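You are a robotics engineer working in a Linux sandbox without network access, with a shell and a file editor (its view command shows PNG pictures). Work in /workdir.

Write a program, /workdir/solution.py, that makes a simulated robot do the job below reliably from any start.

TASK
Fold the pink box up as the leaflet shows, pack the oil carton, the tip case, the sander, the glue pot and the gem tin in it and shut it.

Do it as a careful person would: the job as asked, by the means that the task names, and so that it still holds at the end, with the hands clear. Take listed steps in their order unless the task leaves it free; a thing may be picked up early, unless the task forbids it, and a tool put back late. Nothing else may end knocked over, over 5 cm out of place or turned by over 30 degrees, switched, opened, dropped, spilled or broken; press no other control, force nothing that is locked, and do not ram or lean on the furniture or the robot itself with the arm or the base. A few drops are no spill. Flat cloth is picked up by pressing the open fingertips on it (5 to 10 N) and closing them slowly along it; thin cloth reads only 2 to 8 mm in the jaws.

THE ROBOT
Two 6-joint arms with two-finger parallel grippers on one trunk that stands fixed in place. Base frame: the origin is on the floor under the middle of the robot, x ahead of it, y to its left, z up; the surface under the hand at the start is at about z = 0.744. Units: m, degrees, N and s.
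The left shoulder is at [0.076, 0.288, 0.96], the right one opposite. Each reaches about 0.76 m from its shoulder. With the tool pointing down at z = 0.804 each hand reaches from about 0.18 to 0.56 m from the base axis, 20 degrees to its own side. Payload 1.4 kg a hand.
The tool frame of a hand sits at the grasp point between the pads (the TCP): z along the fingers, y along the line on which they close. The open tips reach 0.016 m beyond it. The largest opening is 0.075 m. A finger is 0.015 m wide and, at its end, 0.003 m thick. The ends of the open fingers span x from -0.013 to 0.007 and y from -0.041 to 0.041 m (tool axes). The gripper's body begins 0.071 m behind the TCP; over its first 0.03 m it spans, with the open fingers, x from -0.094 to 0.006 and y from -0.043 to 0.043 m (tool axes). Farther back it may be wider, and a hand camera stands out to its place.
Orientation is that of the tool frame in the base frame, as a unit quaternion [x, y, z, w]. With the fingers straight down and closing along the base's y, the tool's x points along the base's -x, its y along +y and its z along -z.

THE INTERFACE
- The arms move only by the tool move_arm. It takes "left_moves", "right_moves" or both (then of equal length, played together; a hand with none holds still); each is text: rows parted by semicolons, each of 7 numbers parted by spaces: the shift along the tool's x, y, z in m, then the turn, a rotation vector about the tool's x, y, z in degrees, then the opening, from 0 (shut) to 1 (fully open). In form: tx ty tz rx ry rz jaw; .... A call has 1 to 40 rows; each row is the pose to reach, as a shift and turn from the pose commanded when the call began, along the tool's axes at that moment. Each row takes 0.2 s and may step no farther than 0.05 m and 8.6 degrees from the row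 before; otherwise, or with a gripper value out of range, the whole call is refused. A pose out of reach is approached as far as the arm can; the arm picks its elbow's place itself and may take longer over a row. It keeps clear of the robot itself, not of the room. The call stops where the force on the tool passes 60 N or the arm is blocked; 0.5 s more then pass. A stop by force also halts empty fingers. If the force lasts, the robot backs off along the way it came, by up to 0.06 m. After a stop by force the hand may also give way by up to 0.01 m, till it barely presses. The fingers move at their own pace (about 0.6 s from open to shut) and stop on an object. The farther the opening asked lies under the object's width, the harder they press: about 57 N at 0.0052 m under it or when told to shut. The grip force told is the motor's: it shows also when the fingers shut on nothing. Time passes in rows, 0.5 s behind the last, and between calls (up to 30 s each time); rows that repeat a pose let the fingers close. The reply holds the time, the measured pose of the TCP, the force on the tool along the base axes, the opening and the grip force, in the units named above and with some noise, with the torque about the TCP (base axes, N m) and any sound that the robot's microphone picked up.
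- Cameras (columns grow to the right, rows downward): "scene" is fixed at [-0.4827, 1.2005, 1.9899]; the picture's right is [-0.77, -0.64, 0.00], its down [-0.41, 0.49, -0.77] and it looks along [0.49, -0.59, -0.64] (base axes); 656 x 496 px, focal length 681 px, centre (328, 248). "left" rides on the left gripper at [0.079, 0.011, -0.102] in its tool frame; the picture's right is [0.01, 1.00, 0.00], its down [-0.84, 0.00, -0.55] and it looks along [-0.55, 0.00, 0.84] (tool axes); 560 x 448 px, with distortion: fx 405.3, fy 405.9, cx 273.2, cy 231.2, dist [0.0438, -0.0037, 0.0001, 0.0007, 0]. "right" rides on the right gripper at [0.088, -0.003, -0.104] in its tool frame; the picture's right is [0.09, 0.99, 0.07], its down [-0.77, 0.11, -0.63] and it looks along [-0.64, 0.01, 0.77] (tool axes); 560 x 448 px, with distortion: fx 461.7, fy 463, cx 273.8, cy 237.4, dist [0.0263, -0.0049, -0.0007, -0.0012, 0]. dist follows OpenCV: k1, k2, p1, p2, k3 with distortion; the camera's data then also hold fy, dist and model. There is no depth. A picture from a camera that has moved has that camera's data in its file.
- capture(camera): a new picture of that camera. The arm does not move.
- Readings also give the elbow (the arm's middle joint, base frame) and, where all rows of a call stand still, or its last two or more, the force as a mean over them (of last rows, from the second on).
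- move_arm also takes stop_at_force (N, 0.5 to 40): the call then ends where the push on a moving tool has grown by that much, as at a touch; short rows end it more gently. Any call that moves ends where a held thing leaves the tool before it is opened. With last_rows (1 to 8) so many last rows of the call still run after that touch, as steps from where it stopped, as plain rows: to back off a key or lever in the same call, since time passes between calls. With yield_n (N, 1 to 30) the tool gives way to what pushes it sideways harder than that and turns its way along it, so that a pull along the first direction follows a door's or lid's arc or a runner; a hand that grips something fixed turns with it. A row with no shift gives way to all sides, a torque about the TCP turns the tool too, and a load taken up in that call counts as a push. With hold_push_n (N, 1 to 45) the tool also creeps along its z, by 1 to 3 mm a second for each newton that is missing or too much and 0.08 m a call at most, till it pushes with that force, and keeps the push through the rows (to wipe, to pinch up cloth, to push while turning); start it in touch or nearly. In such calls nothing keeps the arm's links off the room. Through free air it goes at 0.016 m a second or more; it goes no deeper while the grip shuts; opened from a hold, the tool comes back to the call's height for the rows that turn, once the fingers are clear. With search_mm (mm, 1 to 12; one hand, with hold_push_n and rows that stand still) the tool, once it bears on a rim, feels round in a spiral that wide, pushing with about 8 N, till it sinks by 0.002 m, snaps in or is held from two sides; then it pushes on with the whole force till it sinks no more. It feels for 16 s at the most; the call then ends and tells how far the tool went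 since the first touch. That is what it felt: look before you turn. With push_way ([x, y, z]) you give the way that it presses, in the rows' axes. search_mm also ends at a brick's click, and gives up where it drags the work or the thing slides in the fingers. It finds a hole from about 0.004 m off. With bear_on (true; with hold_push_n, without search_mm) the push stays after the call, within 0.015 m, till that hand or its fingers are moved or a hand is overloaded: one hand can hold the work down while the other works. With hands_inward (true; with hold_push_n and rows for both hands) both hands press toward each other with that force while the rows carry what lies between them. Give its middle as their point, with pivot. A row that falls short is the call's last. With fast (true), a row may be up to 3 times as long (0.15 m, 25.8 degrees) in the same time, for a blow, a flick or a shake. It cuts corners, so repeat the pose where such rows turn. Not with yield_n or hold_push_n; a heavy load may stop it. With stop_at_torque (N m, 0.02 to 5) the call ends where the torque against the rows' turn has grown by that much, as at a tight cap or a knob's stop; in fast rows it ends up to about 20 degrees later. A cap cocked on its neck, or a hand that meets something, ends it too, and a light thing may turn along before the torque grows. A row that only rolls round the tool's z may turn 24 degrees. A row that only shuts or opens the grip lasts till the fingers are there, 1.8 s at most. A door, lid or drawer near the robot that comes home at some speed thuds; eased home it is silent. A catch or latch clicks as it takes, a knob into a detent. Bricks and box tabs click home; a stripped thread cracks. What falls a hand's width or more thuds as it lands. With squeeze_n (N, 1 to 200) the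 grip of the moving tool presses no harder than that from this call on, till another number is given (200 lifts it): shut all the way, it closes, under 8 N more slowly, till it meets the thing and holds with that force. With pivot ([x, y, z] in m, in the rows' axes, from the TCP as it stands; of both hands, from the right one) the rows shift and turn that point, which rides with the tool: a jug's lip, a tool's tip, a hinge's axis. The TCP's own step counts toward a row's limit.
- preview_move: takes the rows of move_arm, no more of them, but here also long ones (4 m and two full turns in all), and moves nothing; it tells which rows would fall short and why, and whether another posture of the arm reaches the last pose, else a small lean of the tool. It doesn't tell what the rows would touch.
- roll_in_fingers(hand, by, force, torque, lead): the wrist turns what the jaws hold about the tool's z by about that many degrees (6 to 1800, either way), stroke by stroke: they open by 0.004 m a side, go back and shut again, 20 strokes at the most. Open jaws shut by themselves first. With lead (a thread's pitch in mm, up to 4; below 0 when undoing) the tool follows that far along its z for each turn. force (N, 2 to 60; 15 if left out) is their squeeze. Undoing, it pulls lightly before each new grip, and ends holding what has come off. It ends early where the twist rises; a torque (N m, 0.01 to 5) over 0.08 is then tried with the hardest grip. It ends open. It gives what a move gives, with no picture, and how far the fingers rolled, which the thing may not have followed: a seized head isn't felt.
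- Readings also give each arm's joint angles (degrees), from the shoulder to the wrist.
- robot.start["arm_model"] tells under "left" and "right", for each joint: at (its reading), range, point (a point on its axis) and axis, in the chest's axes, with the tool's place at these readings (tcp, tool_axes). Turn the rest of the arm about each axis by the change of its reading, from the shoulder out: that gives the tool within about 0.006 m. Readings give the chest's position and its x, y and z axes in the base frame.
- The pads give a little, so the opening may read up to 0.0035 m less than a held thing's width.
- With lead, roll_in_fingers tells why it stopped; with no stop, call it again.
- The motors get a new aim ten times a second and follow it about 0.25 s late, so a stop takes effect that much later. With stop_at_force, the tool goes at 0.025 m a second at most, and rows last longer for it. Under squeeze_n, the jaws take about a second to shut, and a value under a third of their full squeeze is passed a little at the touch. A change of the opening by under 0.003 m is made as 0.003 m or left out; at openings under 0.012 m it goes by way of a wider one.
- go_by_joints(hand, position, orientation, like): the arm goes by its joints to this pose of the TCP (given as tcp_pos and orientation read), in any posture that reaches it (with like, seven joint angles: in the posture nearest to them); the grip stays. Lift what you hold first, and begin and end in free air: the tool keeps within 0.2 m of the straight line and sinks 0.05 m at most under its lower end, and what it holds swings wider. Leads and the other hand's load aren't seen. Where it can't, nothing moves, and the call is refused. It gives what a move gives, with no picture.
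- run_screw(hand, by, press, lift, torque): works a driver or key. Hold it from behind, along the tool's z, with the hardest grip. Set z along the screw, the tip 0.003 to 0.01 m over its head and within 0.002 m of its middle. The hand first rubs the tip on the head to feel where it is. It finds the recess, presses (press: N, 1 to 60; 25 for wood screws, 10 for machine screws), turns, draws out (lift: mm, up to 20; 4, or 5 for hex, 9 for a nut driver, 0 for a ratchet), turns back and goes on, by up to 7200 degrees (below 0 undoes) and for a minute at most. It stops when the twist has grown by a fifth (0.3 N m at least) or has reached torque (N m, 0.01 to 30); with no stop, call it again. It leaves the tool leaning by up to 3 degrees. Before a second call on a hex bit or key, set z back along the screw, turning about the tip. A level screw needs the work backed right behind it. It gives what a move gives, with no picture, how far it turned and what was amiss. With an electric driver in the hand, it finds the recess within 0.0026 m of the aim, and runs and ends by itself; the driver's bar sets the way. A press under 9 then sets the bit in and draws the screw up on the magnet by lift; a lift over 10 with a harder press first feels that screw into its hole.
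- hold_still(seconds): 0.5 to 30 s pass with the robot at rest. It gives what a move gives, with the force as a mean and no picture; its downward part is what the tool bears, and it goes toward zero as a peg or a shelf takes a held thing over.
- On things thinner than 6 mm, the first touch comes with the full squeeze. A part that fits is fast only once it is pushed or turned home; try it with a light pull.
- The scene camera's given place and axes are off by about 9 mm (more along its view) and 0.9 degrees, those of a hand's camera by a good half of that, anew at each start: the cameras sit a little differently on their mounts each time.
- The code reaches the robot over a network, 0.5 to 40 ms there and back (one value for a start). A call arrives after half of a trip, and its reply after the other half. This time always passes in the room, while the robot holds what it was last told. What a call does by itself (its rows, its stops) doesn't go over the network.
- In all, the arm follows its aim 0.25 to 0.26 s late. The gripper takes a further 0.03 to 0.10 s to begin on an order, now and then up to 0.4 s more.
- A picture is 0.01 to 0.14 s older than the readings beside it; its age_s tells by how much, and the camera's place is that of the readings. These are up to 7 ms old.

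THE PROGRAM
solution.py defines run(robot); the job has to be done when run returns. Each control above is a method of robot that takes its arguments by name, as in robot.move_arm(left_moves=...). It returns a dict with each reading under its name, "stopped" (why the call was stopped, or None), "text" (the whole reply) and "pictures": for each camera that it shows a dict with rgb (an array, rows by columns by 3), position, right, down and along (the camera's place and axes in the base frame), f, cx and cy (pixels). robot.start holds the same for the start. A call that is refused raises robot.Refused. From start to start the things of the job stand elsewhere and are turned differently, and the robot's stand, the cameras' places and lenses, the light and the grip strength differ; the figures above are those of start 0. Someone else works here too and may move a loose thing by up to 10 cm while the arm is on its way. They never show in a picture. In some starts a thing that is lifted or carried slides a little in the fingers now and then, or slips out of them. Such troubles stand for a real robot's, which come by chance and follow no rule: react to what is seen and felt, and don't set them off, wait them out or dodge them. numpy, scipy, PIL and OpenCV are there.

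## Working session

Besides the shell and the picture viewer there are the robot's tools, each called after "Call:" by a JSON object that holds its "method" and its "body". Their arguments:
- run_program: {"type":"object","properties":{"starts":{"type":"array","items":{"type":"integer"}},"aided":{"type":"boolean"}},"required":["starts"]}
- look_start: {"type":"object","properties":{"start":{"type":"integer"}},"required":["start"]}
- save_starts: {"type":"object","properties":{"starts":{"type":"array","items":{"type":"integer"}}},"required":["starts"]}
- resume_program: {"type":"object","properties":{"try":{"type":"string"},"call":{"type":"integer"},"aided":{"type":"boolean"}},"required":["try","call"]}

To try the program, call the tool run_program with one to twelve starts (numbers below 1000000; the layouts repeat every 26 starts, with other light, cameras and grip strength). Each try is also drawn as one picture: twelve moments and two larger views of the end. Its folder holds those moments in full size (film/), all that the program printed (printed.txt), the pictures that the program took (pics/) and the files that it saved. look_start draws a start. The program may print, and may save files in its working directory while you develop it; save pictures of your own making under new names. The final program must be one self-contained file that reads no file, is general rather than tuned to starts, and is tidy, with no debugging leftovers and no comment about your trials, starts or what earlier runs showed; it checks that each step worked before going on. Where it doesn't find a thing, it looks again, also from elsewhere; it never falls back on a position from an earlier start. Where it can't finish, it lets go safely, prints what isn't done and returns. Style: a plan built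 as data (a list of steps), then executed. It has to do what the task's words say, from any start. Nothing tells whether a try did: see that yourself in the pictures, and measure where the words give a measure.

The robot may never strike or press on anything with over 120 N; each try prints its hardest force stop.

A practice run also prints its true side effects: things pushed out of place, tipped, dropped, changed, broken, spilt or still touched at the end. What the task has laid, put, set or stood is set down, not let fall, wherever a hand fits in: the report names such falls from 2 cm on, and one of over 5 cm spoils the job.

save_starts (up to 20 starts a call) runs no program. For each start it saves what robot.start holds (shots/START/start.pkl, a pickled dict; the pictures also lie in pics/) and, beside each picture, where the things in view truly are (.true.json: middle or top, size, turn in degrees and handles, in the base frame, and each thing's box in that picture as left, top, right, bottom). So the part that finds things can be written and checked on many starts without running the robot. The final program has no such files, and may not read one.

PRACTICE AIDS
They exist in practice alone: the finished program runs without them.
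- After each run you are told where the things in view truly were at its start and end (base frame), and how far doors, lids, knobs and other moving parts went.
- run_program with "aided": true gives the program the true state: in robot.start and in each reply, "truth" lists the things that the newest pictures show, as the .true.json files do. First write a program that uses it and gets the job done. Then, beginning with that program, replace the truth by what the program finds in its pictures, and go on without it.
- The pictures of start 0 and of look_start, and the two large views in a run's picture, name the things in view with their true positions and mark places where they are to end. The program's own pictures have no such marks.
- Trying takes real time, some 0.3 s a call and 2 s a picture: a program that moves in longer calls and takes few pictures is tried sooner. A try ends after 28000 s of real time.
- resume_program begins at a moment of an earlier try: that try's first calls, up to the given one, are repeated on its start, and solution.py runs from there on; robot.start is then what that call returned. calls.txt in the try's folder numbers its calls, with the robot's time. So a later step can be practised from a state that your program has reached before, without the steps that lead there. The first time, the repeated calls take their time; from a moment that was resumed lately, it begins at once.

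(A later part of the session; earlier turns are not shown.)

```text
truly, at the start (base frame, m): pink box middle [0.443, 0.248, 0.735], turned -100.0 degrees; oil carton middle [0.475, 0.006, 0.753], turned 3.0 degrees; pink box inside top [0.445, 0.248, 0.737], turned -100.0 degrees; tip case middle [0.451, -0.056, 0.75], turned 158.0 degrees; sander middle [0.409, -0.113, 0.752], turned -175.0 degrees; glue pot middle [0.366, -0.218, 0.751], turned -100.0 degrees; gem tin middle [0.434, -0.16, 0.752], turned 41.0 degrees; kit goods board middle [0.435, -0.109, 0.738], turned -17.0 degrees; pink box right front ear middle [0.321, 0.147, 0.735], turned to -0.0 degrees (shut 90.0, open 0.0); pink box inner wall middle [0.29, 0.275, 0.735], turned to -0.0 degrees (shut 90.0, open 0.0); pink box right side middle [0.422, 0.129, 0.735], turned to 0.0 degrees (shut 90.0, open 0.0); pink box wall top middle [0.317, 0.27, 0.735], turned to -0.0 degrees (shut 90.0, open 0.0); pink box front wall middle [0.344, 0.265, 0.735], turned to -0.0 degrees (shut 90.0, open 0.0); pink box right back ear middle [0.521, 0.112, 0.735], turned to 0.0 degrees (shut 90.0, open 0.0); pink box left front ear middle [0.363, 0.384, 0.735], turned to -0.0 degrees (shut 90.0, open 0.0); pink box back wall middle [0.542, 0.23, 0.735], turned to -0.0 degrees (shut 90.0, open 0.0)
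truly, at the end (base frame, m): pink box middle [0.437, 0.143, 0.735], turned -11.0 degrees; pink box inside top [0.438, 0.145, 0.737], turned -11.0 degrees; pink box wall top middle [0.423, 0.071, 0.784], turned to 85.7 degrees (shut 90.0, open 0.0); pink box left front ear middle [0.357, 0.084, 0.759], turned to 89.6 degrees (shut 90.0, open 0.0); pink box lid middle [0.439, 0.15, 0.78], turned to 95.1 degrees (shut 90.0, open 0.0); pink box inner wall middle [0.424, 0.075, 0.76], turned to 93.4 degrees (shut 90.0, open 0.0); pink box front wall middle [0.423, 0.068, 0.759], turned to 89.4 degrees (shut 90.0, open 0.0); pink box lid flap middle [0.425, 0.079, 0.757], turned to 84.6 degrees (shut 90.0, open 0.0); pink box left lid wing middle [0.349, 0.166, 0.762], turned to 93.0 degrees (shut 90.0, open 0.0); pink box left side middle [0.343, 0.162, 0.759], turned to 89.7 degrees (shut 90.0, open 0.0); pink box left back ear middle [0.383, 0.229, 0.759], turned to 89.4 degrees (shut 90.0, open 0.0); pink box back wall middle [0.452, 0.219, 0.759], turned to 87.6 degrees (shut 90.0, open 0.0); pink box right lid wing middle [0.527, 0.131, 0.762], turned to 96.4 degrees (shut 90.0, open 0.0); pink box right side middle [0.532, 0.125, 0.759], turned to 89.7 degrees (shut 90.0, open 0.0); kit goods board middle [0.435, -0.111, 0.738], turned -17.0 degrees
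truly, parts that move: pink box right front ear turns from 90 (shut) to 0 (open) degrees: -0 at the start, -22.2 to 172 on the way, 89.6 at the end; pink box inner wall turns from 90 (shut) to 0 (open) degrees: -0 at the start, -0 to 121.3 on the way, 93.4 at the end; pink box right side turns from 90 (shut) to 0 (open) degrees: 0 at the start, 0 to 144.1 on the way, 89.7 at the end; pink box wall top turns from 90 (shut) to 0 (open) degrees: -0 at the start, -0 to 98.5 on the way, 85.7 at the end; pink box front wall turns from 90 (shut) to 0 (open) degrees: -0 at the start, -0.3 to 91.3 on the way, 89.4 at the end; pink box right back ear turns from 90 (shut) to 0 (open) degrees: 0 at the start, -22.2 to 172 on the way, 89.4 at the end; pink box left front ear turns from 90 (shut) to 0 (open) degrees: -0 at the start, -27.1 to 172 on the way, 89.6 at the end; pink box back wall turns from 90 (shut) to 0 (open) degrees: -0 at the start, -1.6 to 90.7 on the way, 87.6 at the end
right back ear: a pose was out of reach
right back ear: a pose was out of reach
right back ear: a pose was out of reach
oil carton: the oil carton is not to be seen from close by
gem tin: the gem tin is not to be seen from close by
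The box is folded, packed and shut.

start 251: the program ran to its end; ended at 1430 s after 1061 calls; force stops 0; side effects: none; picture: runs/176_start251/film.png
truly, at the start (base frame, m): pink box middle [0.422, 0.049, 0.739], turned -132.0 degrees; oil carton middle [0.434, -0.371, 0.756], turned 170.0 degrees; pink box inside top [0.423, 0.048, 0.741], turned -132.0 degrees; tip case middle [0.403, -0.318, 0.755], turned 20.0 degrees; sander middle [0.375, -0.247, 0.757], turned 11.0 degrees; glue pot middle [0.316, -0.201, 0.755], turned -33.0 degrees; gem tin middle [0.351, -0.139, 0.756], turned -28.0 degrees; pink box right front ear middle [0.265, 0.027, 0.739], turned to -0.0 degrees (shut 90.0, open 0.0); pink box right side middle [0.342, -0.042, 0.739], turned to 0.0 degrees (shut 90.0, open 0.0); kit goods board middle [0.361, -0.268, 0.742], turned -152.0 degrees; pink box front wall middle [0.346, 0.116, 0.739], turned to -0.0 degrees (shut 90.0, open 0.0); pink box wall top middle [0.326, 0.134, 0.739], turned to -0.0 degrees (shut 90.0, open 0.0); pink box inner wall middle [0.306, 0.152, 0.739], turned to 0.0 degrees (shut 90.0, open 0.0); pink box right back ear middle [0.417, -0.108, 0.739], turned to 0.0 degrees (shut 90.0, open 0.0); pink box back wall middle [0.497, -0.018, 0.739], turned to -0.0 degrees (shut 90.0, open 0.0); pink box left front ear middle [0.425, 0.207, 0.739], turned to -0.0 degrees (shut 90.0, open 0.0)
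truly, at the end (base frame, m): pink box middle [0.373, 0.097, 0.739], turned -21.0 degrees; pink box wall top middle [0.346, 0.029, 0.787], turned to 88.3 degrees (shut 90.0, open 0.0); pink box lid middle [0.375, 0.104, 0.788], turned to 91.9 degrees (shut 90.0, open 0.0); pink box lid flap middle [0.349, 0.036, 0.769], turned to 87.6 degrees (shut 90.0, open 0.0); pink box left back ear middle [0.334, 0.191, 0.763], turned to 89.4 degrees (shut 90.0, open 0.0); pink box inner wall middle [0.347, 0.032, 0.764], turned to 90.8 degrees (shut 90.0, open 0.0); pink box front wall middle [0.345, 0.025, 0.763], turned to 89.4 degrees (shut 90.0, open 0.0); pink box left lid wing middle [0.289, 0.134, 0.77], turned to 93.6 degrees (shut 90.0, open 0.0); pink box back wall middle [0.401, 0.17, 0.763], turned to 87.3 degrees (shut 90.0, open 0.0); pink box left side middle [0.283, 0.132, 0.763], turned to 90.3 degrees (shut 90.0, open 0.0); pink box right lid wing middle [0.459, 0.068, 0.77], turned to 92.5 degrees (shut 90.0, open 0.0); pink box right side middle [0.462, 0.062, 0.763], turned to 90.3 degrees (shut 90.0, open 0.0); kit goods board middle [0.361, -0.269, 0.742], turned -152.0 degrees; leaflet middle [0.636, 0.427, 0.87], turned -90.0 degrees
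truly, parts that move: pink box right front ear turns from 90 (shut) to 0 (open) degrees: -0 at the start, -25.8 to 172 on the way, 89.6 at the end; pink box right side turns from 90 (shut) to 0 (open) degrees: 0 at the start, 0 to 145.4 on the way, 90.3 at the end; pink box front wall turns from 90 (shut) to 0 (open) degrees: -0 at the start, -0.5 to 91.2 on the way, 89.4 at the end; pink box wall top turns from 90 (shut) to 0 (open) degrees: -0 at the start, -0 to 94.7 on the way, 88.3 at the end; pink box inner wall turns from 90 (shut) to 0 (open) degrees: 0 at the start, 0 to 119.8 on the way, 90.8 at the end; pink box right back ear turns from 90 (shut) to 0 (open) degrees: 0 at the start, -25.7 to 172 on the way, 89.4 at the end; pink box back wall turns from 90 (shut) to 0 (open) degrees: -0 at the start, -1.3 to 90.6 on the way, 87.3 at the end; pink box left front ear turns from 90 (shut) to 0 (open) degrees: -0 at the start, -25.9 to 172 on the way, 89.6 at the end
tip case: the tip case is not to be seen from close by
The box is folded, packed and shut.

start 252: the program ran to its end; ended at 1420 s after 980 calls; force stops 0; side effects: none; picture: runs/176_start252/film.png
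truly, at the start (base frame, m): pink box middle [0.424, 0.254, 0.744], turned -100.0 degrees; oil carton middle [0.626, -0.046, 0.761], turned 86.0 degrees; pink box inside top [0.426, 0.253, 0.746], turned -100.0 degrees; tip case middle [0.578, -0.074, 0.76], turned -89.0 degrees; sander middle [0.507, -0.103, 0.761], turned -74.0 degrees; glue pot middle [0.402, -0.1, 0.761], turned -8.0 degrees; gem tin middle [0.463, -0.101, 0.761], turned -28.0 degrees; pink box right front ear middle [0.303, 0.152, 0.744], turned to -0.0 degrees (shut 90.0, open 0.0); pink box right side middle [0.404, 0.135, 0.744], turned to 0.0 degrees (shut 90.0, open 0.0); pink box front wall middle [0.325, 0.271, 0.744], turned to -0.0 degrees (shut 90.0, open 0.0); pink box wall top middle [0.298, 0.275, 0.744], turned to -0.0 degrees (shut 90.0, open 0.0); pink box inner wall middle [0.271, 0.28, 0.744], turned to -0.0 degrees (shut 90.0, open 0.0); pink box right back ear middle [0.502, 0.118, 0.744], turned to 0.0 degrees (shut 90.0, open 0.0); pink box back wall middle [0.523, 0.237, 0.744], turned to -0.0 degrees (shut 90.0, open 0.0); pink box left front ear middle [0.344, 0.39, 0.744], turned to -0.0 degrees (shut 90.0, open 0.0); pink box left side middle [0.445, 0.373, 0.744], turned to 0.0 degrees (shut 90.0, open 0.0)
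truly, at the end (base frame, m): pink box middle [0.368, 0.096, 0.744], turned -20.0 degrees; pink box wall top middle [0.343, 0.027, 0.792], turned to 88.8 degrees (shut 90.0, open 0.0); pink box lid middle [0.371, 0.103, 0.795], turned to 90.8 degrees (shut 90.0, open 0.0); pink box lid flap middle [0.346, 0.035, 0.777], turned to 88.5 degrees (shut 90.0, open 0.0); pink box inner wall middle [0.344, 0.031, 0.769], turned to 90.3 degrees (shut 90.0, open 0.0); pink box front wall middle [0.342, 0.024, 0.768], turned to 89.4 degrees (shut 90.0, open 0.0); pink box left front ear middle [0.28, 0.051, 0.768], turned to 89.6 degrees (shut 90.0, open 0.0); pink box left lid wing middle [0.284, 0.132, 0.777], turned to 91.6 degrees (shut 90.0, open 0.0); pink box left back ear middle [0.329, 0.189, 0.768], turned to 89.5 degrees (shut 90.0, open 0.0); pink box left side middle [0.278, 0.13, 0.768], turned to 90.3 degrees (shut 90.0, open 0.0); pink box back wall middle [0.395, 0.169, 0.768], turned to 87.2 degrees (shut 90.0, open 0.0); pink box right lid wing middle [0.454, 0.068, 0.777], turned to 95.1 degrees (shut 90.0, open 0.0); pink box right side middle [0.459, 0.063, 0.768], turned to 90.2 degrees (shut 90.0, open 0.0); kit goods board middle [0.516, -0.09, 0.748], turned -81.0 degrees
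truly, parts that move: pink box right front ear turns from 90 (shut) to 0 (open) degrees: -0 at the start, -13.1 to 172 on the way, 89.6 at the end; pink box right side turns from 90 (shut) to 0 (open) degrees: 0 at the start, 0 to 140.8 on the way, 90.2 at the end; pink box front wall turns from 90 (shut) to 0 (open) degrees: -0 at the start, -4.7 to 91.3 on the way, 89.4 at the end; pink box wall top turns from 90 (shut) to 0 (open) degrees: -0 at the start, -0 to 93.9 on the way, 88.8 at the end; pink box inner wall turns from 90 (shut) to 0 (open) degrees: -0 at the start, -0 to 121.1 on the way, 90.3 at the end; pink box right back ear turns from 90 (shut) to 0 (open) degrees: 0 at the start, -13 to 172 on the way, 89.4 at the end; pink box back wall turns from 90 (shut) to 0 (open) degrees: -0 at the start, -0.7 to 90.7 on the way, 87.2 at the end; pink box left front ear turns from 90 (shut) to 0 (open) degrees: -0 at the start, -22.4 to 172 on the way, 89.6 at the end
The box is folded, packed and shut.

start 253: the program ran to its end; ended at 1698 s after 1306 calls; force stops 0; side effects: none; picture: runs/176_start253/film.png
truly, at the start (base frame, m): pink box middle [0.429, 0.233, 0.75], turned -97.0 degrees; oil carton middle [0.347, -0.2, 0.767], turned -154.0 degrees; pink box inside top [0.43, 0.233, 0.752], turned -97.0 degrees; tip case middle [0.357, -0.143, 0.765], turned -156.0 degrees; sander middle [0.335, -0.08, 0.767], turned -149.0 degrees; glue pot middle [0.322, 0.02, 0.765], turned -42.0 degrees; gem tin middle [0.31, -0.029, 0.766], turned -172.0 degrees; pink box front wall middle [0.329, 0.246, 0.75], turned to -0.0 degrees (shut 90.0, open 0.0); pink box wall top middle [0.302, 0.249, 0.75], turned to -0.0 degrees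 (shut 90.0, open 0.0); pink box inner wall middle [0.275, 0.253, 0.75], turned to 0.0 degrees (shut 90.0, open 0.0); pink box right front ear middle [0.312, 0.126, 0.75], turned to -0.0 degrees (shut 90.0, open 0.0); kit goods board middle [0.336, -0.085, 0.753], turned -172.0 degrees; pink box right side middle [0.413, 0.113, 0.75], turned to 0.0 degrees (shut 90.0, open 0.0); pink box left front ear middle [0.342, 0.365, 0.75], turned to -0.0 degrees (shut 90.0, open 0.0); pink box left side middle [0.444, 0.352, 0.75], turned to 0.0 degrees (shut 90.0, open 0.0); pink box back wall middle [0.529, 0.22, 0.75], turned to -0.0 degrees (shut 90.0, open 0.0)
truly, at the end (base frame, m): pink box middle [0.334, 0.189, 0.75], turned -10.0 degrees; pink box inside top [0.334, 0.191, 0.752], turned -10.0 degrees; pink box wall top middle [0.321, 0.117, 0.798], turned to 89.5 degrees (shut 90.0, open 0.0); pink box lid middle [0.335, 0.196, 0.797], turned to 93.8 degrees (shut 90.0, open 0.0); pink box left front ear middle [0.254, 0.129, 0.774], turned to 89.6 degrees (shut 90.0, open 0.0); pink box lid flap middle [0.322, 0.125, 0.776], turned to 85.9 degrees (shut 90.0, open 0.0); pink box left lid wing middle [0.244, 0.209, 0.778], turned to 92.0 degrees (shut 90.0, open 0.0); pink box inner wall middle [0.321, 0.12, 0.775], turned to 89.7 degrees (shut 90.0, open 0.0); pink box front wall middle [0.32, 0.113, 0.775], turned to 89.4 degrees (shut 90.0, open 0.0); pink box left back ear middle [0.278, 0.274, 0.774], turned to 89.4 degrees (shut 90.0, open 0.0); pink box left side middle [0.238, 0.206, 0.775], turned to 89.9 degrees (shut 90.0, open 0.0); pink box back wall middle [0.347, 0.265, 0.775], turned to 87.5 degrees (shut 90.0, open 0.0); pink box right lid wing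 middle [0.423, 0.177, 0.779], turned to 95.6 degrees (shut 90.0, open 0.0); pink box right side middle [0.429, 0.172, 0.775], turned to 89.7 degrees (shut 90.0, open 0.0); kit goods board middle [0.343, -0.091, 0.753], turned -172.0 degrees; leaflet middle [0.577, 0.623, 0.882], turned -96.0 degrees
truly, parts that move: pink box front wall turns from 90 (shut) to 0 (open) degrees: -0 at the start, -0 to 91.2 on the way, 89.4 at the end; pink box wall top turns from 90 (shut) to 0 (open) degrees: -0 at the start, -0 to 98.2 on the way, 89.5 at the end; pink box inner wall turns from 90 (shut) to 0 (open) degrees: 0 at the start, 0 to 115.3 on the way, 89.7 at the end; pink box right front ear turns from 90 (shut) to 0 (open) degrees: -0 at the start, -13.8 to 172 on the way, 89.6 at the end; pink box right side turns from 90 (shut) to 0 (open) degrees: 0 at the start, 0 to 141.1 on the way, 89.7 at the end; pink box left front ear turns from 90 (shut) to 0 (open) degrees: -0 at the start, -18.1 to 172 on the way, 89.6 at the end; pink box left side turns from 90 (shut) to 0 (open) degrees: 0 at the start, 0 to 142.6 on the way, 89.9 at the end; pink box back wall turns from 90 (shut) to 0 (open) degrees: -0 at the start, -0.9 to 90.6 on the way, 87.5 at the end
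right front ear: a pose was out of reach
right back ear: a pose was out of reach
The box is folded, packed and shut.

start 254: the program ran to its end; ended at 795 s after 1102 calls; force stops 0; side effects: none; picture: runs/176_start254/film.png
truly, at the start (base frame, m): pink box middle [0.435, 0.09, 0.737], turned -7.0 degrees; oil carton middle [0.505, -0.335, 0.754], turned 31.0 degrees; pink box inside top [0.435, 0.092, 0.739], turned -7.0 degrees; tip case middle [0.46, -0.302, 0.753], turned -134.0 degrees; sander middle [0.438, -0.253, 0.755], turned -125.0 degrees; glue pot middle [0.372, -0.139, 0.754], turned 21.0 degrees; gem tin middle [0.363, -0.2, 0.754], turned 162.0 degrees; pink box left front ear middle [0.303, 0.003, 0.737], turned to -0.0 degrees (shut 90.0, open 0.0); kit goods board middle [0.429, -0.256, 0.741], turned -146.0 degrees; pink box left side middle [0.315, 0.105, 0.737], turned to 0.0 degrees (shut 90.0, open 0.0); pink box front wall middle [0.423, -0.01, 0.737], turned to -0.0 degrees (shut 90.0, open 0.0); pink box wall top middle [0.42, -0.037, 0.737], turned to -0.0 degrees (shut 90.0, open 0.0); pink box inner wall middle [0.417, -0.064, 0.737], turned to -0.0 degrees (shut 90.0, open 0.0); pink box left back ear middle [0.327, 0.204, 0.737], turned to 0.0 degrees (shut 90.0, open 0.0); pink box back wall middle [0.447, 0.19, 0.737], turned to -0.0 degrees (shut 90.0, open 0.0); pink box right front ear middle [0.543, -0.026, 0.737], turned to -0.0 degrees (shut 90.0, open 0.0)
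truly, at the end (base frame, m): pink box middle [0.427, 0.065, 0.739], turned -9.0 degrees; oil carton middle [0.505, -0.335, 0.754], turned 31.0 degrees; pink box inside top [0.427, 0.066, 0.74], turned -9.0 degrees; tip case middle [0.46, -0.302, 0.753], turned -134.0 degrees; sander middle [0.438, -0.253, 0.755], turned -125.0 degrees; glue pot middle [0.372, -0.139, 0.754], turned 21.0 degrees; gem tin middle [0.363, -0.2, 0.754], turned 162.0 degrees; pink box left back ear middle [0.326, 0.182, 0.749], turned to -0.2 degrees (shut 90.0, open 0.0); pink box left side middle [0.311, 0.083, 0.751], turned to 31.0 degrees (shut 90.0, open 0.0); pink box back wall middle [0.442, 0.164, 0.737], turned to 0.9 degrees (shut 90.0, open 0.0); pink box left lid wing middle [0.348, 0.279, 0.737], turned to 0.0 degrees (shut 90.0, open 0.0); pink box left front ear middle [0.295, -0.018, 0.752], turned to -0.1 degrees (shut 90.0, open 0.0); pink box lid middle [0.457, 0.259, 0.737], turned to -0.0 degrees (shut 90.0, open 0.0); pink box front wall middle [0.411, -0.035, 0.741], turned to 2.5 degrees (shut 90.0, open 0.0); pink box wall top middle [0.407, -0.062, 0.743], turned to 1.7 degrees (shut 90.0, open 0.0); pink box inner wall middle [0.403, -0.088, 0.746], turned to 1.4 degrees (shut 90.0, open 0.0)
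truly, parts that move: pink box left front ear turns from 90 (shut) to 0 (open) degrees: -0 at the start, -0.1 to -0 on the way, -0.1 at the end; pink box left side turns from 90 (shut) to 0 (open) degrees: 0 at the start, 0 to 31 on the way, 31 at the end; pink box front wall turns from 90 (shut) to 0 (open) degrees: -0 at the start, -0 to 2.5 on the way, 2.5 at the end; pink box wall top turns from 90 (shut) to 0 (open) degrees: -0 at the start, -0 to 1.7 on the way, 1.7 at the end; pink box inner wall turns from 90 (shut) to 0 (open) degrees: -0 at the start, -0 to 1.4 on the way, 1.4 at the end; pink box left back ear turns from 90 (shut) to 0 (open) degrees: 0 at the start, -0.2 to 0 on the way, -0.2 at the end; pink box back wall turns from 90 (shut) to 0 (open) degrees: -0 at the start, -0.1 to 0.9 on the way, 0.9 at the end; pink box right front ear turns from 90 (shut) to 0 (open) degrees: -0 at the start, -0 to -0 on the way, -0 at the end
left side and right side: the hands find no room
left side and right side: the hands find no room
left side and right side: the hands find no room
left side and right side: the hands find no room
left side and right side: the hands find no room
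left side and right side: the hands find no room
left side and right side: the hands find no room
left side and right side: the hands find no room
left side and right side: the hands find no room
left side and right side: the hands find no room
left side and right side: the hands find no room
left side and right side: the hands find no room
left side and right side: the hands find no room
left side and right side: the hands find no room
left side and right side: the hands find no room
Not done: fold up the left side and right side; fold in the right front ear; fold in the right back ear; fold in the left front ear; fold in the left back ear; fold and lock the front wall; raise the back wall; fold in the left wing; fold in the right wing; fold in the flap; pack the oil carton; pack the tip case; pack the sander; pack the glue pot; pack the gem tin; shut the lid

start 255: the program ran to its end; ended at 1873 s after 2158 calls; force stops 0; side effects: kit tips on the floor; kit tips was dropped, not set down; picture: runs/176_start255/film.png
truly, at the start (base frame, m): pink box middle [0.35, 0.134, 0.748], turned -102.0 degrees; oil carton middle [0.406, -0.096, 0.764], turned -7.0 degrees; pink box inside top [0.352, 0.133, 0.749], turned -102.0 degrees; tip case middle [0.407, -0.158, 0.764], turned -146.0 degrees; sander middle [0.387, -0.217, 0.765], turned -27.0 degrees; glue pot middle [0.408, -0.293, 0.764], turned 178.0 degrees; gem tin middle [0.348, -0.339, 0.764], turned 11.0 degrees; pink box right front ear middle [0.225, 0.037, 0.748], turned to -0.0 degrees (shut 90.0, open 0.0); pink box right side middle [0.326, 0.016, 0.748], turned to 0.0 degrees (shut 90.0, open 0.0); pink box front wall middle [0.251, 0.154, 0.748], turned to -0.0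 degrees (shut 90.0, open 0.0); pink box wall top middle [0.225, 0.16, 0.748], turned to -0.0 degrees (shut 90.0, open 0.0); pink box inner wall middle [0.198, 0.165, 0.748], turned to -0.0 degrees (shut 90.0, open 0.0); pink box right back ear middle [0.424, -0.005, 0.748], turned to 0.0 degrees (shut 90.0, open 0.0); kit goods board middle [0.399, -0.213, 0.751], turned -8.0 degrees; pink box back wall middle [0.449, 0.113, 0.748], turned to -0.0 degrees (shut 90.0, open 0.0); pink box left front ear middle [0.274, 0.273, 0.748], turned to -0.0 degrees (shut 90.0, open 0.0)
truly, at the end (base frame, m): 
truly, parts that move: pink box right front ear turns from 90 (shut) to 0 (open) degrees: -0 at the start, -25.6 to 172 on the way, 89.6 at the end; pink box right side turns from 90 (shut) to 0 (open) degrees: 0 at the start, 0 to 145.3 on the way, 89.9 at the end; pink box front wall turns from 90 (shut) to 0 (open) degrees: -0 at the start, -0.9 to 91.1 on the way, 89.4 at the end; pink box wall top turns from 90 (shut) to 0 (open) degrees: -0 at the start, -0 to 98.3 on the way, 89.2 at the end; pink box inner wall turns from 90 (shut) to 0 (open) degrees: -0 at the start, -0 to 111.7 on the way, 90 at the end; pink box right back ear turns from 90 (shut) to 0 (open) degrees: 0 at the start, -25.6 to 172 on the way, 93.5 at the end; pink box back wall turns from 90 (shut) to 0 (open) degrees: -0 at the start, -1.2 to 65.4 on the way, 49.5 at the end; pink box left front ear turns from 90 (shut) to 0 (open) degrees: -0 at the start, -23.2 to 172 on the way, 89.6 at the end
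tip case: the tip case has slipped out on the way
tip case: the fingers missed the gem tin
Not done: pack the tip case; pack the sander; pack the glue pot; pack the gem tin; shut the lid

start 256: the program ran to its end; ended at 1606 s after 1226 calls; force stops 0; side effects: none; picture: runs/176_start256/film.png
truly, at the start (base frame, m): pink box middle [0.478, 0.217, 0.734], turned -90.0 degrees; oil carton middle [0.571, -0.018, 0.75], turned 103.0 degrees; pink box inside top [0.48, 0.217, 0.735], turned -90.0 degrees; tip case middle [0.633, -0.009, 0.749], turned -90.0 degrees; sander middle [0.498, -0.004, 0.75], turned -69.0 degrees; glue pot middle [0.382, 0.022, 0.75], turned 91.0 degrees; gem tin middle [0.436, -0.002, 0.749], turned -61.0 degrees; pink box wall top middle [0.35, 0.217, 0.734], turned to -0.0 degrees (shut 90.0, open 0.0); pink box front wall middle [0.377, 0.217, 0.734], turned to -0.0 degrees (shut 90.0, open 0.0); pink box inner wall middle [0.323, 0.217, 0.734], turned to 0.0 degrees (shut 90.0, open 0.0); pink box right front ear middle [0.376, 0.096, 0.734], turned to -0.0 degrees (shut 90.0, open 0.0); pink box right side middle [0.478, 0.096, 0.734], turned to 0.0 degrees (shut 90.0, open 0.0); pink box left front ear middle [0.375, 0.337, 0.734], turned to -0.0 degrees (shut 90.0, open 0.0); pink box left side middle [0.478, 0.338, 0.734], turned to 0.0 degrees (shut 90.0, open 0.0); kit goods board middle [0.516, -0.001, 0.737], turned -88.0 degrees; pink box back wall middle [0.579, 0.217, 0.734], turned to -0.0 degrees (shut 90.0, open 0.0)
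truly, at the end (base frame, m): pink box middle [0.393, 0.179, 0.734], turned -8.0 degrees; pink box inside top [0.393, 0.181, 0.735], turned -8.0 degrees; pink box wall top middle [0.382, 0.106, 0.782], turned to 91.4 degrees (shut 90.0, open 0.0); pink box lid middle [0.394, 0.186, 0.779], turned to 94.3 degrees (shut 90.0, open 0.0); pink box left back ear middle [0.334, 0.262, 0.758], turned to 89.4 degrees (shut 90.0, open 0.0); pink box inner wall middle [0.383, 0.11, 0.758], turned to 87.7 degrees (shut 90.0, open 0.0); pink box lid flap middle [0.383, 0.115, 0.757], turned to 85.3 degrees (shut 90.0, open 0.0); pink box front wall middle [0.382, 0.103, 0.758], turned to 89.4 degrees (shut 90.0, open 0.0); pink box left lid wing middle [0.303, 0.197, 0.761], turned to 92.2 degrees (shut 90.0, open 0.0); pink box back wall middle [0.404, 0.256, 0.758], turned to 87.5 degrees (shut 90.0, open 0.0); pink box left side middle [0.297, 0.193, 0.758], turned to 89.6 degrees (shut 90.0, open 0.0); pink box right lid wing middle [0.483, 0.171, 0.761], turned to 93.9 degrees (shut 90.0, open 0.0); pink box right side middle [0.488, 0.165, 0.758], turned to 89.6 degrees (shut 90.0, open 0.0); kit goods board middle [0.516, -0.001, 0.737], turned -88.0 degrees
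truly, parts that move: pink box wall top turns from 90 (shut) to 0 (open) degrees: -0 at the start, -0 to 97.7 on the way, 91.4 at the end; pink box front wall turns from 90 (shut) to 0 (open) degrees: -0 at the start, -1.2 to 91.3 on the way, 89.4 at the end; pink box inner wall turns from 90 (shut) to 0 (open) degrees: 0 at the start, 0 to 104.2 on the way, 87.7 at the end; pink box right front ear turns from 90 (shut) to 0 (open) degrees: -0 at the start, -37.4 to 172 on the way, 89.6 at the end; pink box right side turns from 90 (shut) to 0 (open) degrees: 0 at the start, 0 to 149 on the way, 89.6 at the end; pink box left front ear turns from 90 (shut) to 0 (open) degrees: -0 at the start, -22 to 172 on the way, 89.6 at the end; pink box left side turns from 90 (shut) to 0 (open) degrees: 0 at the start, 0 to 144.1 on the way, 89.6 at the end; pink box back wall turns from 90 (shut) to 0 (open) degrees: -0 at the start, -0.9 to 90.6 on the way, 87.5 at the end
The box is folded, packed and shut.

start 257: the program ran to its end; ended at 1530 s after 1071 calls; force stops 0; side effects: none; picture: runs/176_start257/film.png
truly, at the start (base frame, m): pink box middle [0.378, 0.195, 0.743], turned -90.0 degrees; oil carton middle [0.448, -0.096, 0.76], turned -19.0 degrees; pink box inside top [0.38, 0.195, 0.745], turned -90.0 degrees; tip case middle [0.476, -0.049, 0.759], turned 174.0 degrees; sander middle [0.483, 0.014, 0.76], turned 16.0 degrees; glue pot middle [0.426, -0.236, 0.759], turned 151.0 degrees; gem tin middle [0.474, -0.175, 0.76], turned -121.0 degrees; pink box front wall middle [0.278, 0.194, 0.743], turned to -0.0 degrees (shut 90.0, open 0.0); pink box right front ear middle [0.277, 0.073, 0.743], turned to -0.0 degrees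 (shut 90.0, open 0.0); pink box wall top middle [0.25, 0.194, 0.743], turned to -0.0 degrees (shut 90.0, open 0.0); pink box right side middle [0.379, 0.074, 0.743], turned to 0.0 degrees (shut 90.0, open 0.0); pink box inner wall middle [0.223, 0.193, 0.743], turned to -0.0 degrees (shut 90.0, open 0.0); pink box left front ear middle [0.275, 0.314, 0.743], turned to -0.0 degrees (shut 90.0, open 0.0); pink box back wall middle [0.479, 0.195, 0.743], turned to -0.0 degrees (shut 90.0, open 0.0); pink box right back ear middle [0.48, 0.075, 0.743], turned to 0.0 degrees (shut 90.0, open 0.0); pink box left side middle [0.378, 0.315, 0.743], turned to 0.0 degrees (shut 90.0, open 0.0)
truly, at the end (base frame, m): pink box middle [0.352, 0.169, 0.743], turned -10.0 degrees; pink box inside top [0.352, 0.171, 0.745], turned -10.0 degrees; pink box wall top middle [0.34, 0.097, 0.791], turned to 88.8 degrees (shut 90.0, open 0.0); pink box lid middle [0.353, 0.176, 0.79], turned to 93.5 degrees (shut 90.0, open 0.0); pink box lid flap middle [0.341, 0.105, 0.769], turned to 86.2 degrees (shut 90.0, open 0.0); pink box inner wall middle [0.341, 0.101, 0.768], turned to 90.4 degrees (shut 90.0, open 0.0); pink box left back ear middle [0.296, 0.253, 0.767], turned to 89.4 degrees (shut 90.0, open 0.0); pink box front wall middle [0.339, 0.094, 0.767], turned to 89.4 degrees (shut 90.0, open 0.0); pink box left lid wing middle [0.264, 0.189, 0.772], turned to 94.2 degrees (shut 90.0, open 0.0); pink box back wall middle [0.365, 0.246, 0.767], turned to 87.5 degrees (shut 90.0, open 0.0); pink box left side middle [0.257, 0.185, 0.767], turned to 90.3 degrees (shut 90.0, open 0.0); pink box right lid wing middle [0.443, 0.159, 0.772], turned to 93.0 degrees (shut 90.0, open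 0.0); pink box right side middle [0.448, 0.153, 0.767], turned to 89.4 degrees (shut 90.0, open 0.0); kit goods board middle [0.469, -0.105, 0.746], turned -1.0 degrees
truly, parts that move: pink box front wall turns from 90 (shut) to 0 (open) degrees: -0 at the start, -0.7 to 91.2 on the way, 89.4 at the end; pink box right front ear turns from 90 (shut) to 0 (open) degrees: -0 at the start, -24.3 to 172 on the way, 89.6 at the end; pink box wall top turns from 90 (shut) to 0 (open) degrees: -0 at the start, -0 to 97.2 on the way, 88.8 at the end; pink box right side turns from 90 (shut) to 0 (open) degrees: 0 at the start, 0 to 144.9 on the way, 89.4 at the end; pink box inner wall turns from 90 (shut) to 0 (open) degrees: -0 at the start, -0 to 115 on the way, 90.4 at the end; pink box left front ear turns from 90 (shut) to 0 (open) degrees: -0 at the start, -25.6 to 172 on the way, 89.6 at the end; pink box back wall turns from 90 (shut) to 0 (open) degrees: -0 at the start, -1.4 to 90.7 on the way, 87.5 at the end; pink box right back ear turns from 90 (shut) to 0 (open) degrees: 0 at the start, -24.3 to 172 on the way, 89.4 at the end
right back ear: a pose was out of reach
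right wing: the right wing has escaped the pinch
tip case: the tip case is not to be seen from close by
The box is folded, packed and shut.

start 258: the program ran to its end; ended at 1358 s after 928 calls; force stops 0; side effects: none; picture: runs/176_start258/film.png
truly, at the start (base frame, m): pink box middle [0.48, 0.114, 0.736], turned -12.0 degrees; oil carton middle [0.548, -0.192, 0.754], turned -83.0 degrees; pink box inside top [0.48, 0.116, 0.738], turned -12.0 degrees; tip case middle [0.491, -0.188, 0.753], turned -94.0 degrees; sander middle [0.412, -0.202, 0.753], turned 72.0 degrees; glue pot middle [0.654, -0.244, 0.753], turned -99.0 degrees; gem tin middle [0.6, -0.213, 0.752], turned 163.0 degrees; pink box left front ear middle [0.34, 0.04, 0.736], turned to -0.0 degrees (shut 90.0, open 0.0); kit goods board middle [0.535, -0.205, 0.74], turned 81.0 degrees; pink box left side middle [0.362, 0.14, 0.736], turned to 0.0 degrees (shut 90.0, open 0.0); pink box inner wall middle [0.447, -0.038, 0.736], turned to -0.0 degrees (shut 90.0, open 0.0); pink box wall top middle [0.452, -0.011, 0.736], turned to -0.0 degrees (shut 90.0, open 0.0); pink box front wall middle [0.458, 0.015, 0.736], turned to -0.0 degrees (shut 90.0, open 0.0); pink box left back ear middle [0.384, 0.238, 0.736], turned to 0.0 degrees (shut 90.0, open 0.0); pink box right front ear middle [0.576, -0.012, 0.736], turned to -0.0 degrees (shut 90.0, open 0.0); pink box back wall middle [0.502, 0.212, 0.736], turned to -0.0 degrees (shut 90.0, open 0.0)
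truly, at the end (base frame, m): pink box middle [0.412, 0.088, 0.736], turned -21.0 degrees; pink box wall top middle [0.385, 0.02, 0.785], turned to 81.3 degrees (shut 90.0, open 0.0); pink box lid middle [0.415, 0.095, 0.787], turned to 90.9 degrees (shut 90.0, open 0.0); pink box lid flap middle [0.388, 0.027, 0.769], turned to 88.4 degrees (shut 90.0, open 0.0); pink box inner wall middle [0.387, 0.023, 0.762], turned to 97.8 degrees (shut 90.0, open 0.0); pink box front wall middle [0.384, 0.017, 0.761], turned to 89.5 degrees (shut 90.0, open 0.0); pink box left back ear middle [0.375, 0.182, 0.76], turned to 89.4 degrees (shut 90.0, open 0.0); pink box left lid wing middle [0.328, 0.125, 0.769], turned to 91.3 degrees (shut 90.0, open 0.0); pink box left side middle [0.323, 0.123, 0.761], turned to 90.3 degrees (shut 90.0, open 0.0); pink box back wall middle [0.441, 0.16, 0.761], turned to 87.2 degrees (shut 90.0, open 0.0); pink box right lid wing middle [0.498, 0.058, 0.769], turned to 93.1 degrees (shut 90.0, open 0.0); pink box right side middle [0.502, 0.053, 0.761], turned to 89.7 degrees (shut 90.0, open 0.0); kit goods board middle [0.538, -0.201, 0.74], turned 82.0 degrees
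truly, parts that move: pink box left front ear turns from 90 (shut) to 0 (open) degrees: -0 at the start, -27 to 172 on the way, 89.6 at the end; pink box left side turns from 90 (shut) to 0 (open) degrees: 0 at the start, 0 to 145.8 on the way, 90.3 at the end; pink box inner wall turns from 90 (shut) to 0 (open) degrees: -0 at the start, -0 to 119.7 on the way, 97.8 at the end; pink box wall top turns from 90 (shut) to 0 (open) degrees: -0 at the start, -0 to 88.5 on the way, 81.3 at the end; pink box front wall turns from 90 (shut) to 0 (open) degrees: -0 at the start, -3.8 to 91.4 on the way, 89.5 at the end; pink box left back ear turns from 90 (shut) to 0 (open) degrees: 0 at the start, -27 to 172 on the way, 89.4 at the end; pink box right front ear turns from 90 (shut) to 0 (open) degrees: -0 at the start, -17 to 172 on the way, 89.6 at the end; pink box back wall turns from 90 (shut) to 0 (open) degrees: -0 at the start, -1.4 to 91 on the way, 87.2 at the end
The box is folded, packed and shut.
```

```bash
cd /workdir; sed -n '1,150p' runs/176_start254/calls.txt | awk '{k=substr($4,1,1); if (k=="m"||k=="g") printf " %s:%.0f:%s ", $1,$2,k; else printf "%s",k}'; echo; ls runs/176_start254/pics/*.png | xargs -n1 basename | sort -n | head -50 | tr '\n' ' '; sed -n '1,105p' src/k_fold.py
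```

```text
cpp 4:4:m cccpp 10:8:m cccpp 16:14:m cccpp 22:18:m cccpp 28:22:m cccpp 34:28:m cccpp 40:34:m cccpp 46:38:m cccppppppp 57:55:m  58:59:m ccc 62:61:m  63:63:m  64:68:m ccc 68:71:m  69:73:m  70:78:m ccc 74:81:m pp 77:85:m cccpppppppppppppppppppppppppppppppppppppppppppppppppp 131:127:g  132:128:g  133:129:m  134:130:m  135:130:g  136:131:g cccpp 142:136:m cccpp 148:139:m cc
000_left.png 000_right.png 000_scene.png 001_scene.png 005_left.png 006_right.png 007_scene.png 011_left.png 012_right.png 013_scene.png 018_left.png 019_right.png 020_scene.png 024_left.png 025_right.png 026_scene.png 030_left.png 031_right.png 032_scene.png 037_left.png 038_right.png 039_scene.png 044_left.png 045_right.png 046_scene.png 050_left.png 051_right.png 052_scene.png 064_left.png 065_right.png 066_scene.png 071_left.png 072_right.png 073_scene.png 078_left.png 079_right.png 080_scene.png 086_left.png 087_right.png 088_scene.png 152_left.png 153_right.png 154_scene.png 158_left.png 159_right.png 160_scene.png 164_left.png 165_right.png 166_scene.png 235_left.png 

MIDDLE = [(u, v, 0) for u in (-40, 0, 40) for v in (-60, -30, 0, 30, 60)]  # places to pin the floor


def survey(job, _):
    """Find the blank and what stands around it, and learn the cameras' errors from its outline."""
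    eyes, planner = job.eyes, job.planner
    eyes.level.clear()
    views = [eyes.take("scene")]
    planner.obstacles |= find_leaflet(views, TABLE) or {}
    for swing, x in ((-20, 0.42), (-60, 0.5)):
        views += job.pictures([(x, 0.15, TABLE), (x, -0.2, TABLE)], swing, 65)
    score, blank = find_blank(views)
    if score < 0.5:
        raise Failed("no blank in sight")
    job.box = blank
    for shots in (((0, 60), (35, 75), (-35, 75)), ((45, 50), (-45, 50))):
        close = [view for shot in shots for view in job.pictures([job.box.origin] * 2, *shot)]
        eyes.learn_levels(close, job.box, (50, 25))
        blank, shown = face_blank(close, job.box)
        if not job.adopt(*eyes.fit(close, blank, (), (30, 30, 20, 12, 8, 5, 3, 3), shown)):
            raise Failed("the blank's outline is unclear")
        eyes.learn_levels(close, job.box)
        views += close
    for hand in HANDS:
        eyes.see_fingertips(hand, [view for view in views if view.camera == hand])
    job.look()
    for view in views:
        eyes.seat(view, eyes.known[eyes.errors(view.camera)])
        eyes.tint(view)
    board, leaflet = find_board(views, planner.table), find_leaflet(views[::3][:3], planner.table)
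    if not board or not leaflet:
        raise Failed("board or leaflet not in sight")
    planner.obstacles = {"board": board, **leaflet, **find_towel(views, job.box)}
    planner.edge = find_edge(views, job.box)
    return True


def catch_draft(name, box, hand):
    """Two strokes at a side's edge, one for when it lies flat and one for when it has risen a little."""
    def rows(tilt, push):
        return [Row((-58, 50), tilt, 45), Row((-58, 13), tilt, 45), Row((-58, 0), tilt, 45, (0, -3.5)),
                Row((-50, 0), tilt, 45, (1, -0.7)), Row((-46, 0), tilt, 45, (2.5, -0.7)),
                Row((-46, 0), tilt, 45, (5, -2)), Row((-46, 0), tilt, 45, (push, -4)),
                *(Row((-46, rise), tilt, 45, (push, 0)) for rise in (11, 18, 25, 32)),
                Row((-39, 24), tilt, 45), Row((-68, 34), 25, 45)]

    stroke = across(hand, box, name, rows(8, 16) + rows(22, 15), (), (-20, -10, 0, 10, 20))
    hold = pinning(OTHER[hand], box, len(stroke.aims), 26, np.outer((-60, -40, -20, 10), PANELS[name].way))
    hold.aims = [replace(pin, force=pin.force - 0.5 * (1 - Z) * aim.force) for pin, aim in zip(hold.aims, stroke.aims)]
    return [box] * len(stroke.aims), [stroke, hold]


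def catch_side(job, name):
    """Catch a flat side's edge with a fingertip and prise it up. Each stroke lets the next get deeper under it."""
    with job.holding(partial(catch_draft, name), (0.37, 0.07, 0)) as (hand, way, hold):
        rig, planned, weight = job.rig, job.box, 0
        for _ in range(6):
            part = slice(0, 13) if job.box.angles[name] < 2 else slice(13, 26)
            aims = [aim.carried(planned, job.box) for aim in way[part]]
            rig.move({hand: aims[:3]}, 0.06)
            aims = [replace(aim, at=aim.at + (rig.where(hand) - aims[2].at) * Z) for aim in aims]
            aims[3:6] = [replace(aim, force=aim.force - weight * Z) for aim in aims[3:6]]
            rig.move({hand: aims[3:6], OTHER[hand]: hold[part][3:6]}, rows=3)
            if np.linalg.norm(rig.where(hand) - aims[5].at) > 0.014:  # it has slid over the edge
                weight += 0.5
                rig.move({hand: aims[-2:]}, rows=3)
                continue
            rig.move({hand: aims[6:], OTHER[hand]: hold[part][6:]}, rows=3)
            job.glance(name)
            if job.box.angles[name] > 20:
                break
    job.look(name)
    if job.box.angles[name] < planned.angles[name] + 2:
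        raise Failed(f"the {name} does not rise")


def sweep_side(job, name):
    """Push a raised side well past upright and keep it there, so that it springs back to upright."""
    def arc(angle, push=0, radius=36.5):
        place, normal = riding([angle], [radius], 4)
        return Row(place, 30, 0, push * normal)

    def draft(box, hand):
        rows = [Row((-66, 60), 30), Row((-62, 6), 30), arc(15), *map(arc, (45, 70, 90, 110, 130), (1.5, 2.5, 4, 5.5, 7)),
                arc(148, 15), *(arc(angle, 0, 38.5) for angle in (135, 110, 90, 70)), Row((-25, 90), 30)]
        boxes = [box.folded({name: angle}) for angle in [box.angles[name]] * 4 + [70, 90, 110, 130, 148, 135, 110, 90, 85, 85]]
        return boxes, [across(hand, box, name, rows, (), range(-30, 31, 10)),
                       pinning(OTHER[hand], box, len(rows), 26, np.outer((10, -20, -50), PANELS[name].way))]

    with job.holding(draft, (0.37, 0.07, 0)) as (hand, way, _):
        job.rig.move({hand: way[:3]}, 0.06)
        job.rig.insist(hand, way[3:8])
        job.rig.move({hand: way[8]}, 0.06)
        job.rig.wait(8)
        job.rig.move({hand: way[9:]})
    ears = [ear for ear in PANELS if PANELS[ear].parent == name]
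    job.box = job.box.folded({name: 85, **dict.fromkeys(ears, -12)})
    job.look(name, *ears)


def fold_sides(job, _):
    """First prise up what is in easy reach; once a side stands, the box can be moved by it."""
    costs = {name: job.cheapest(catch_draft(name, job.box, h) for h in HANDS)[0] for name in SIDES if job.box.angles[name] <= 20}
```

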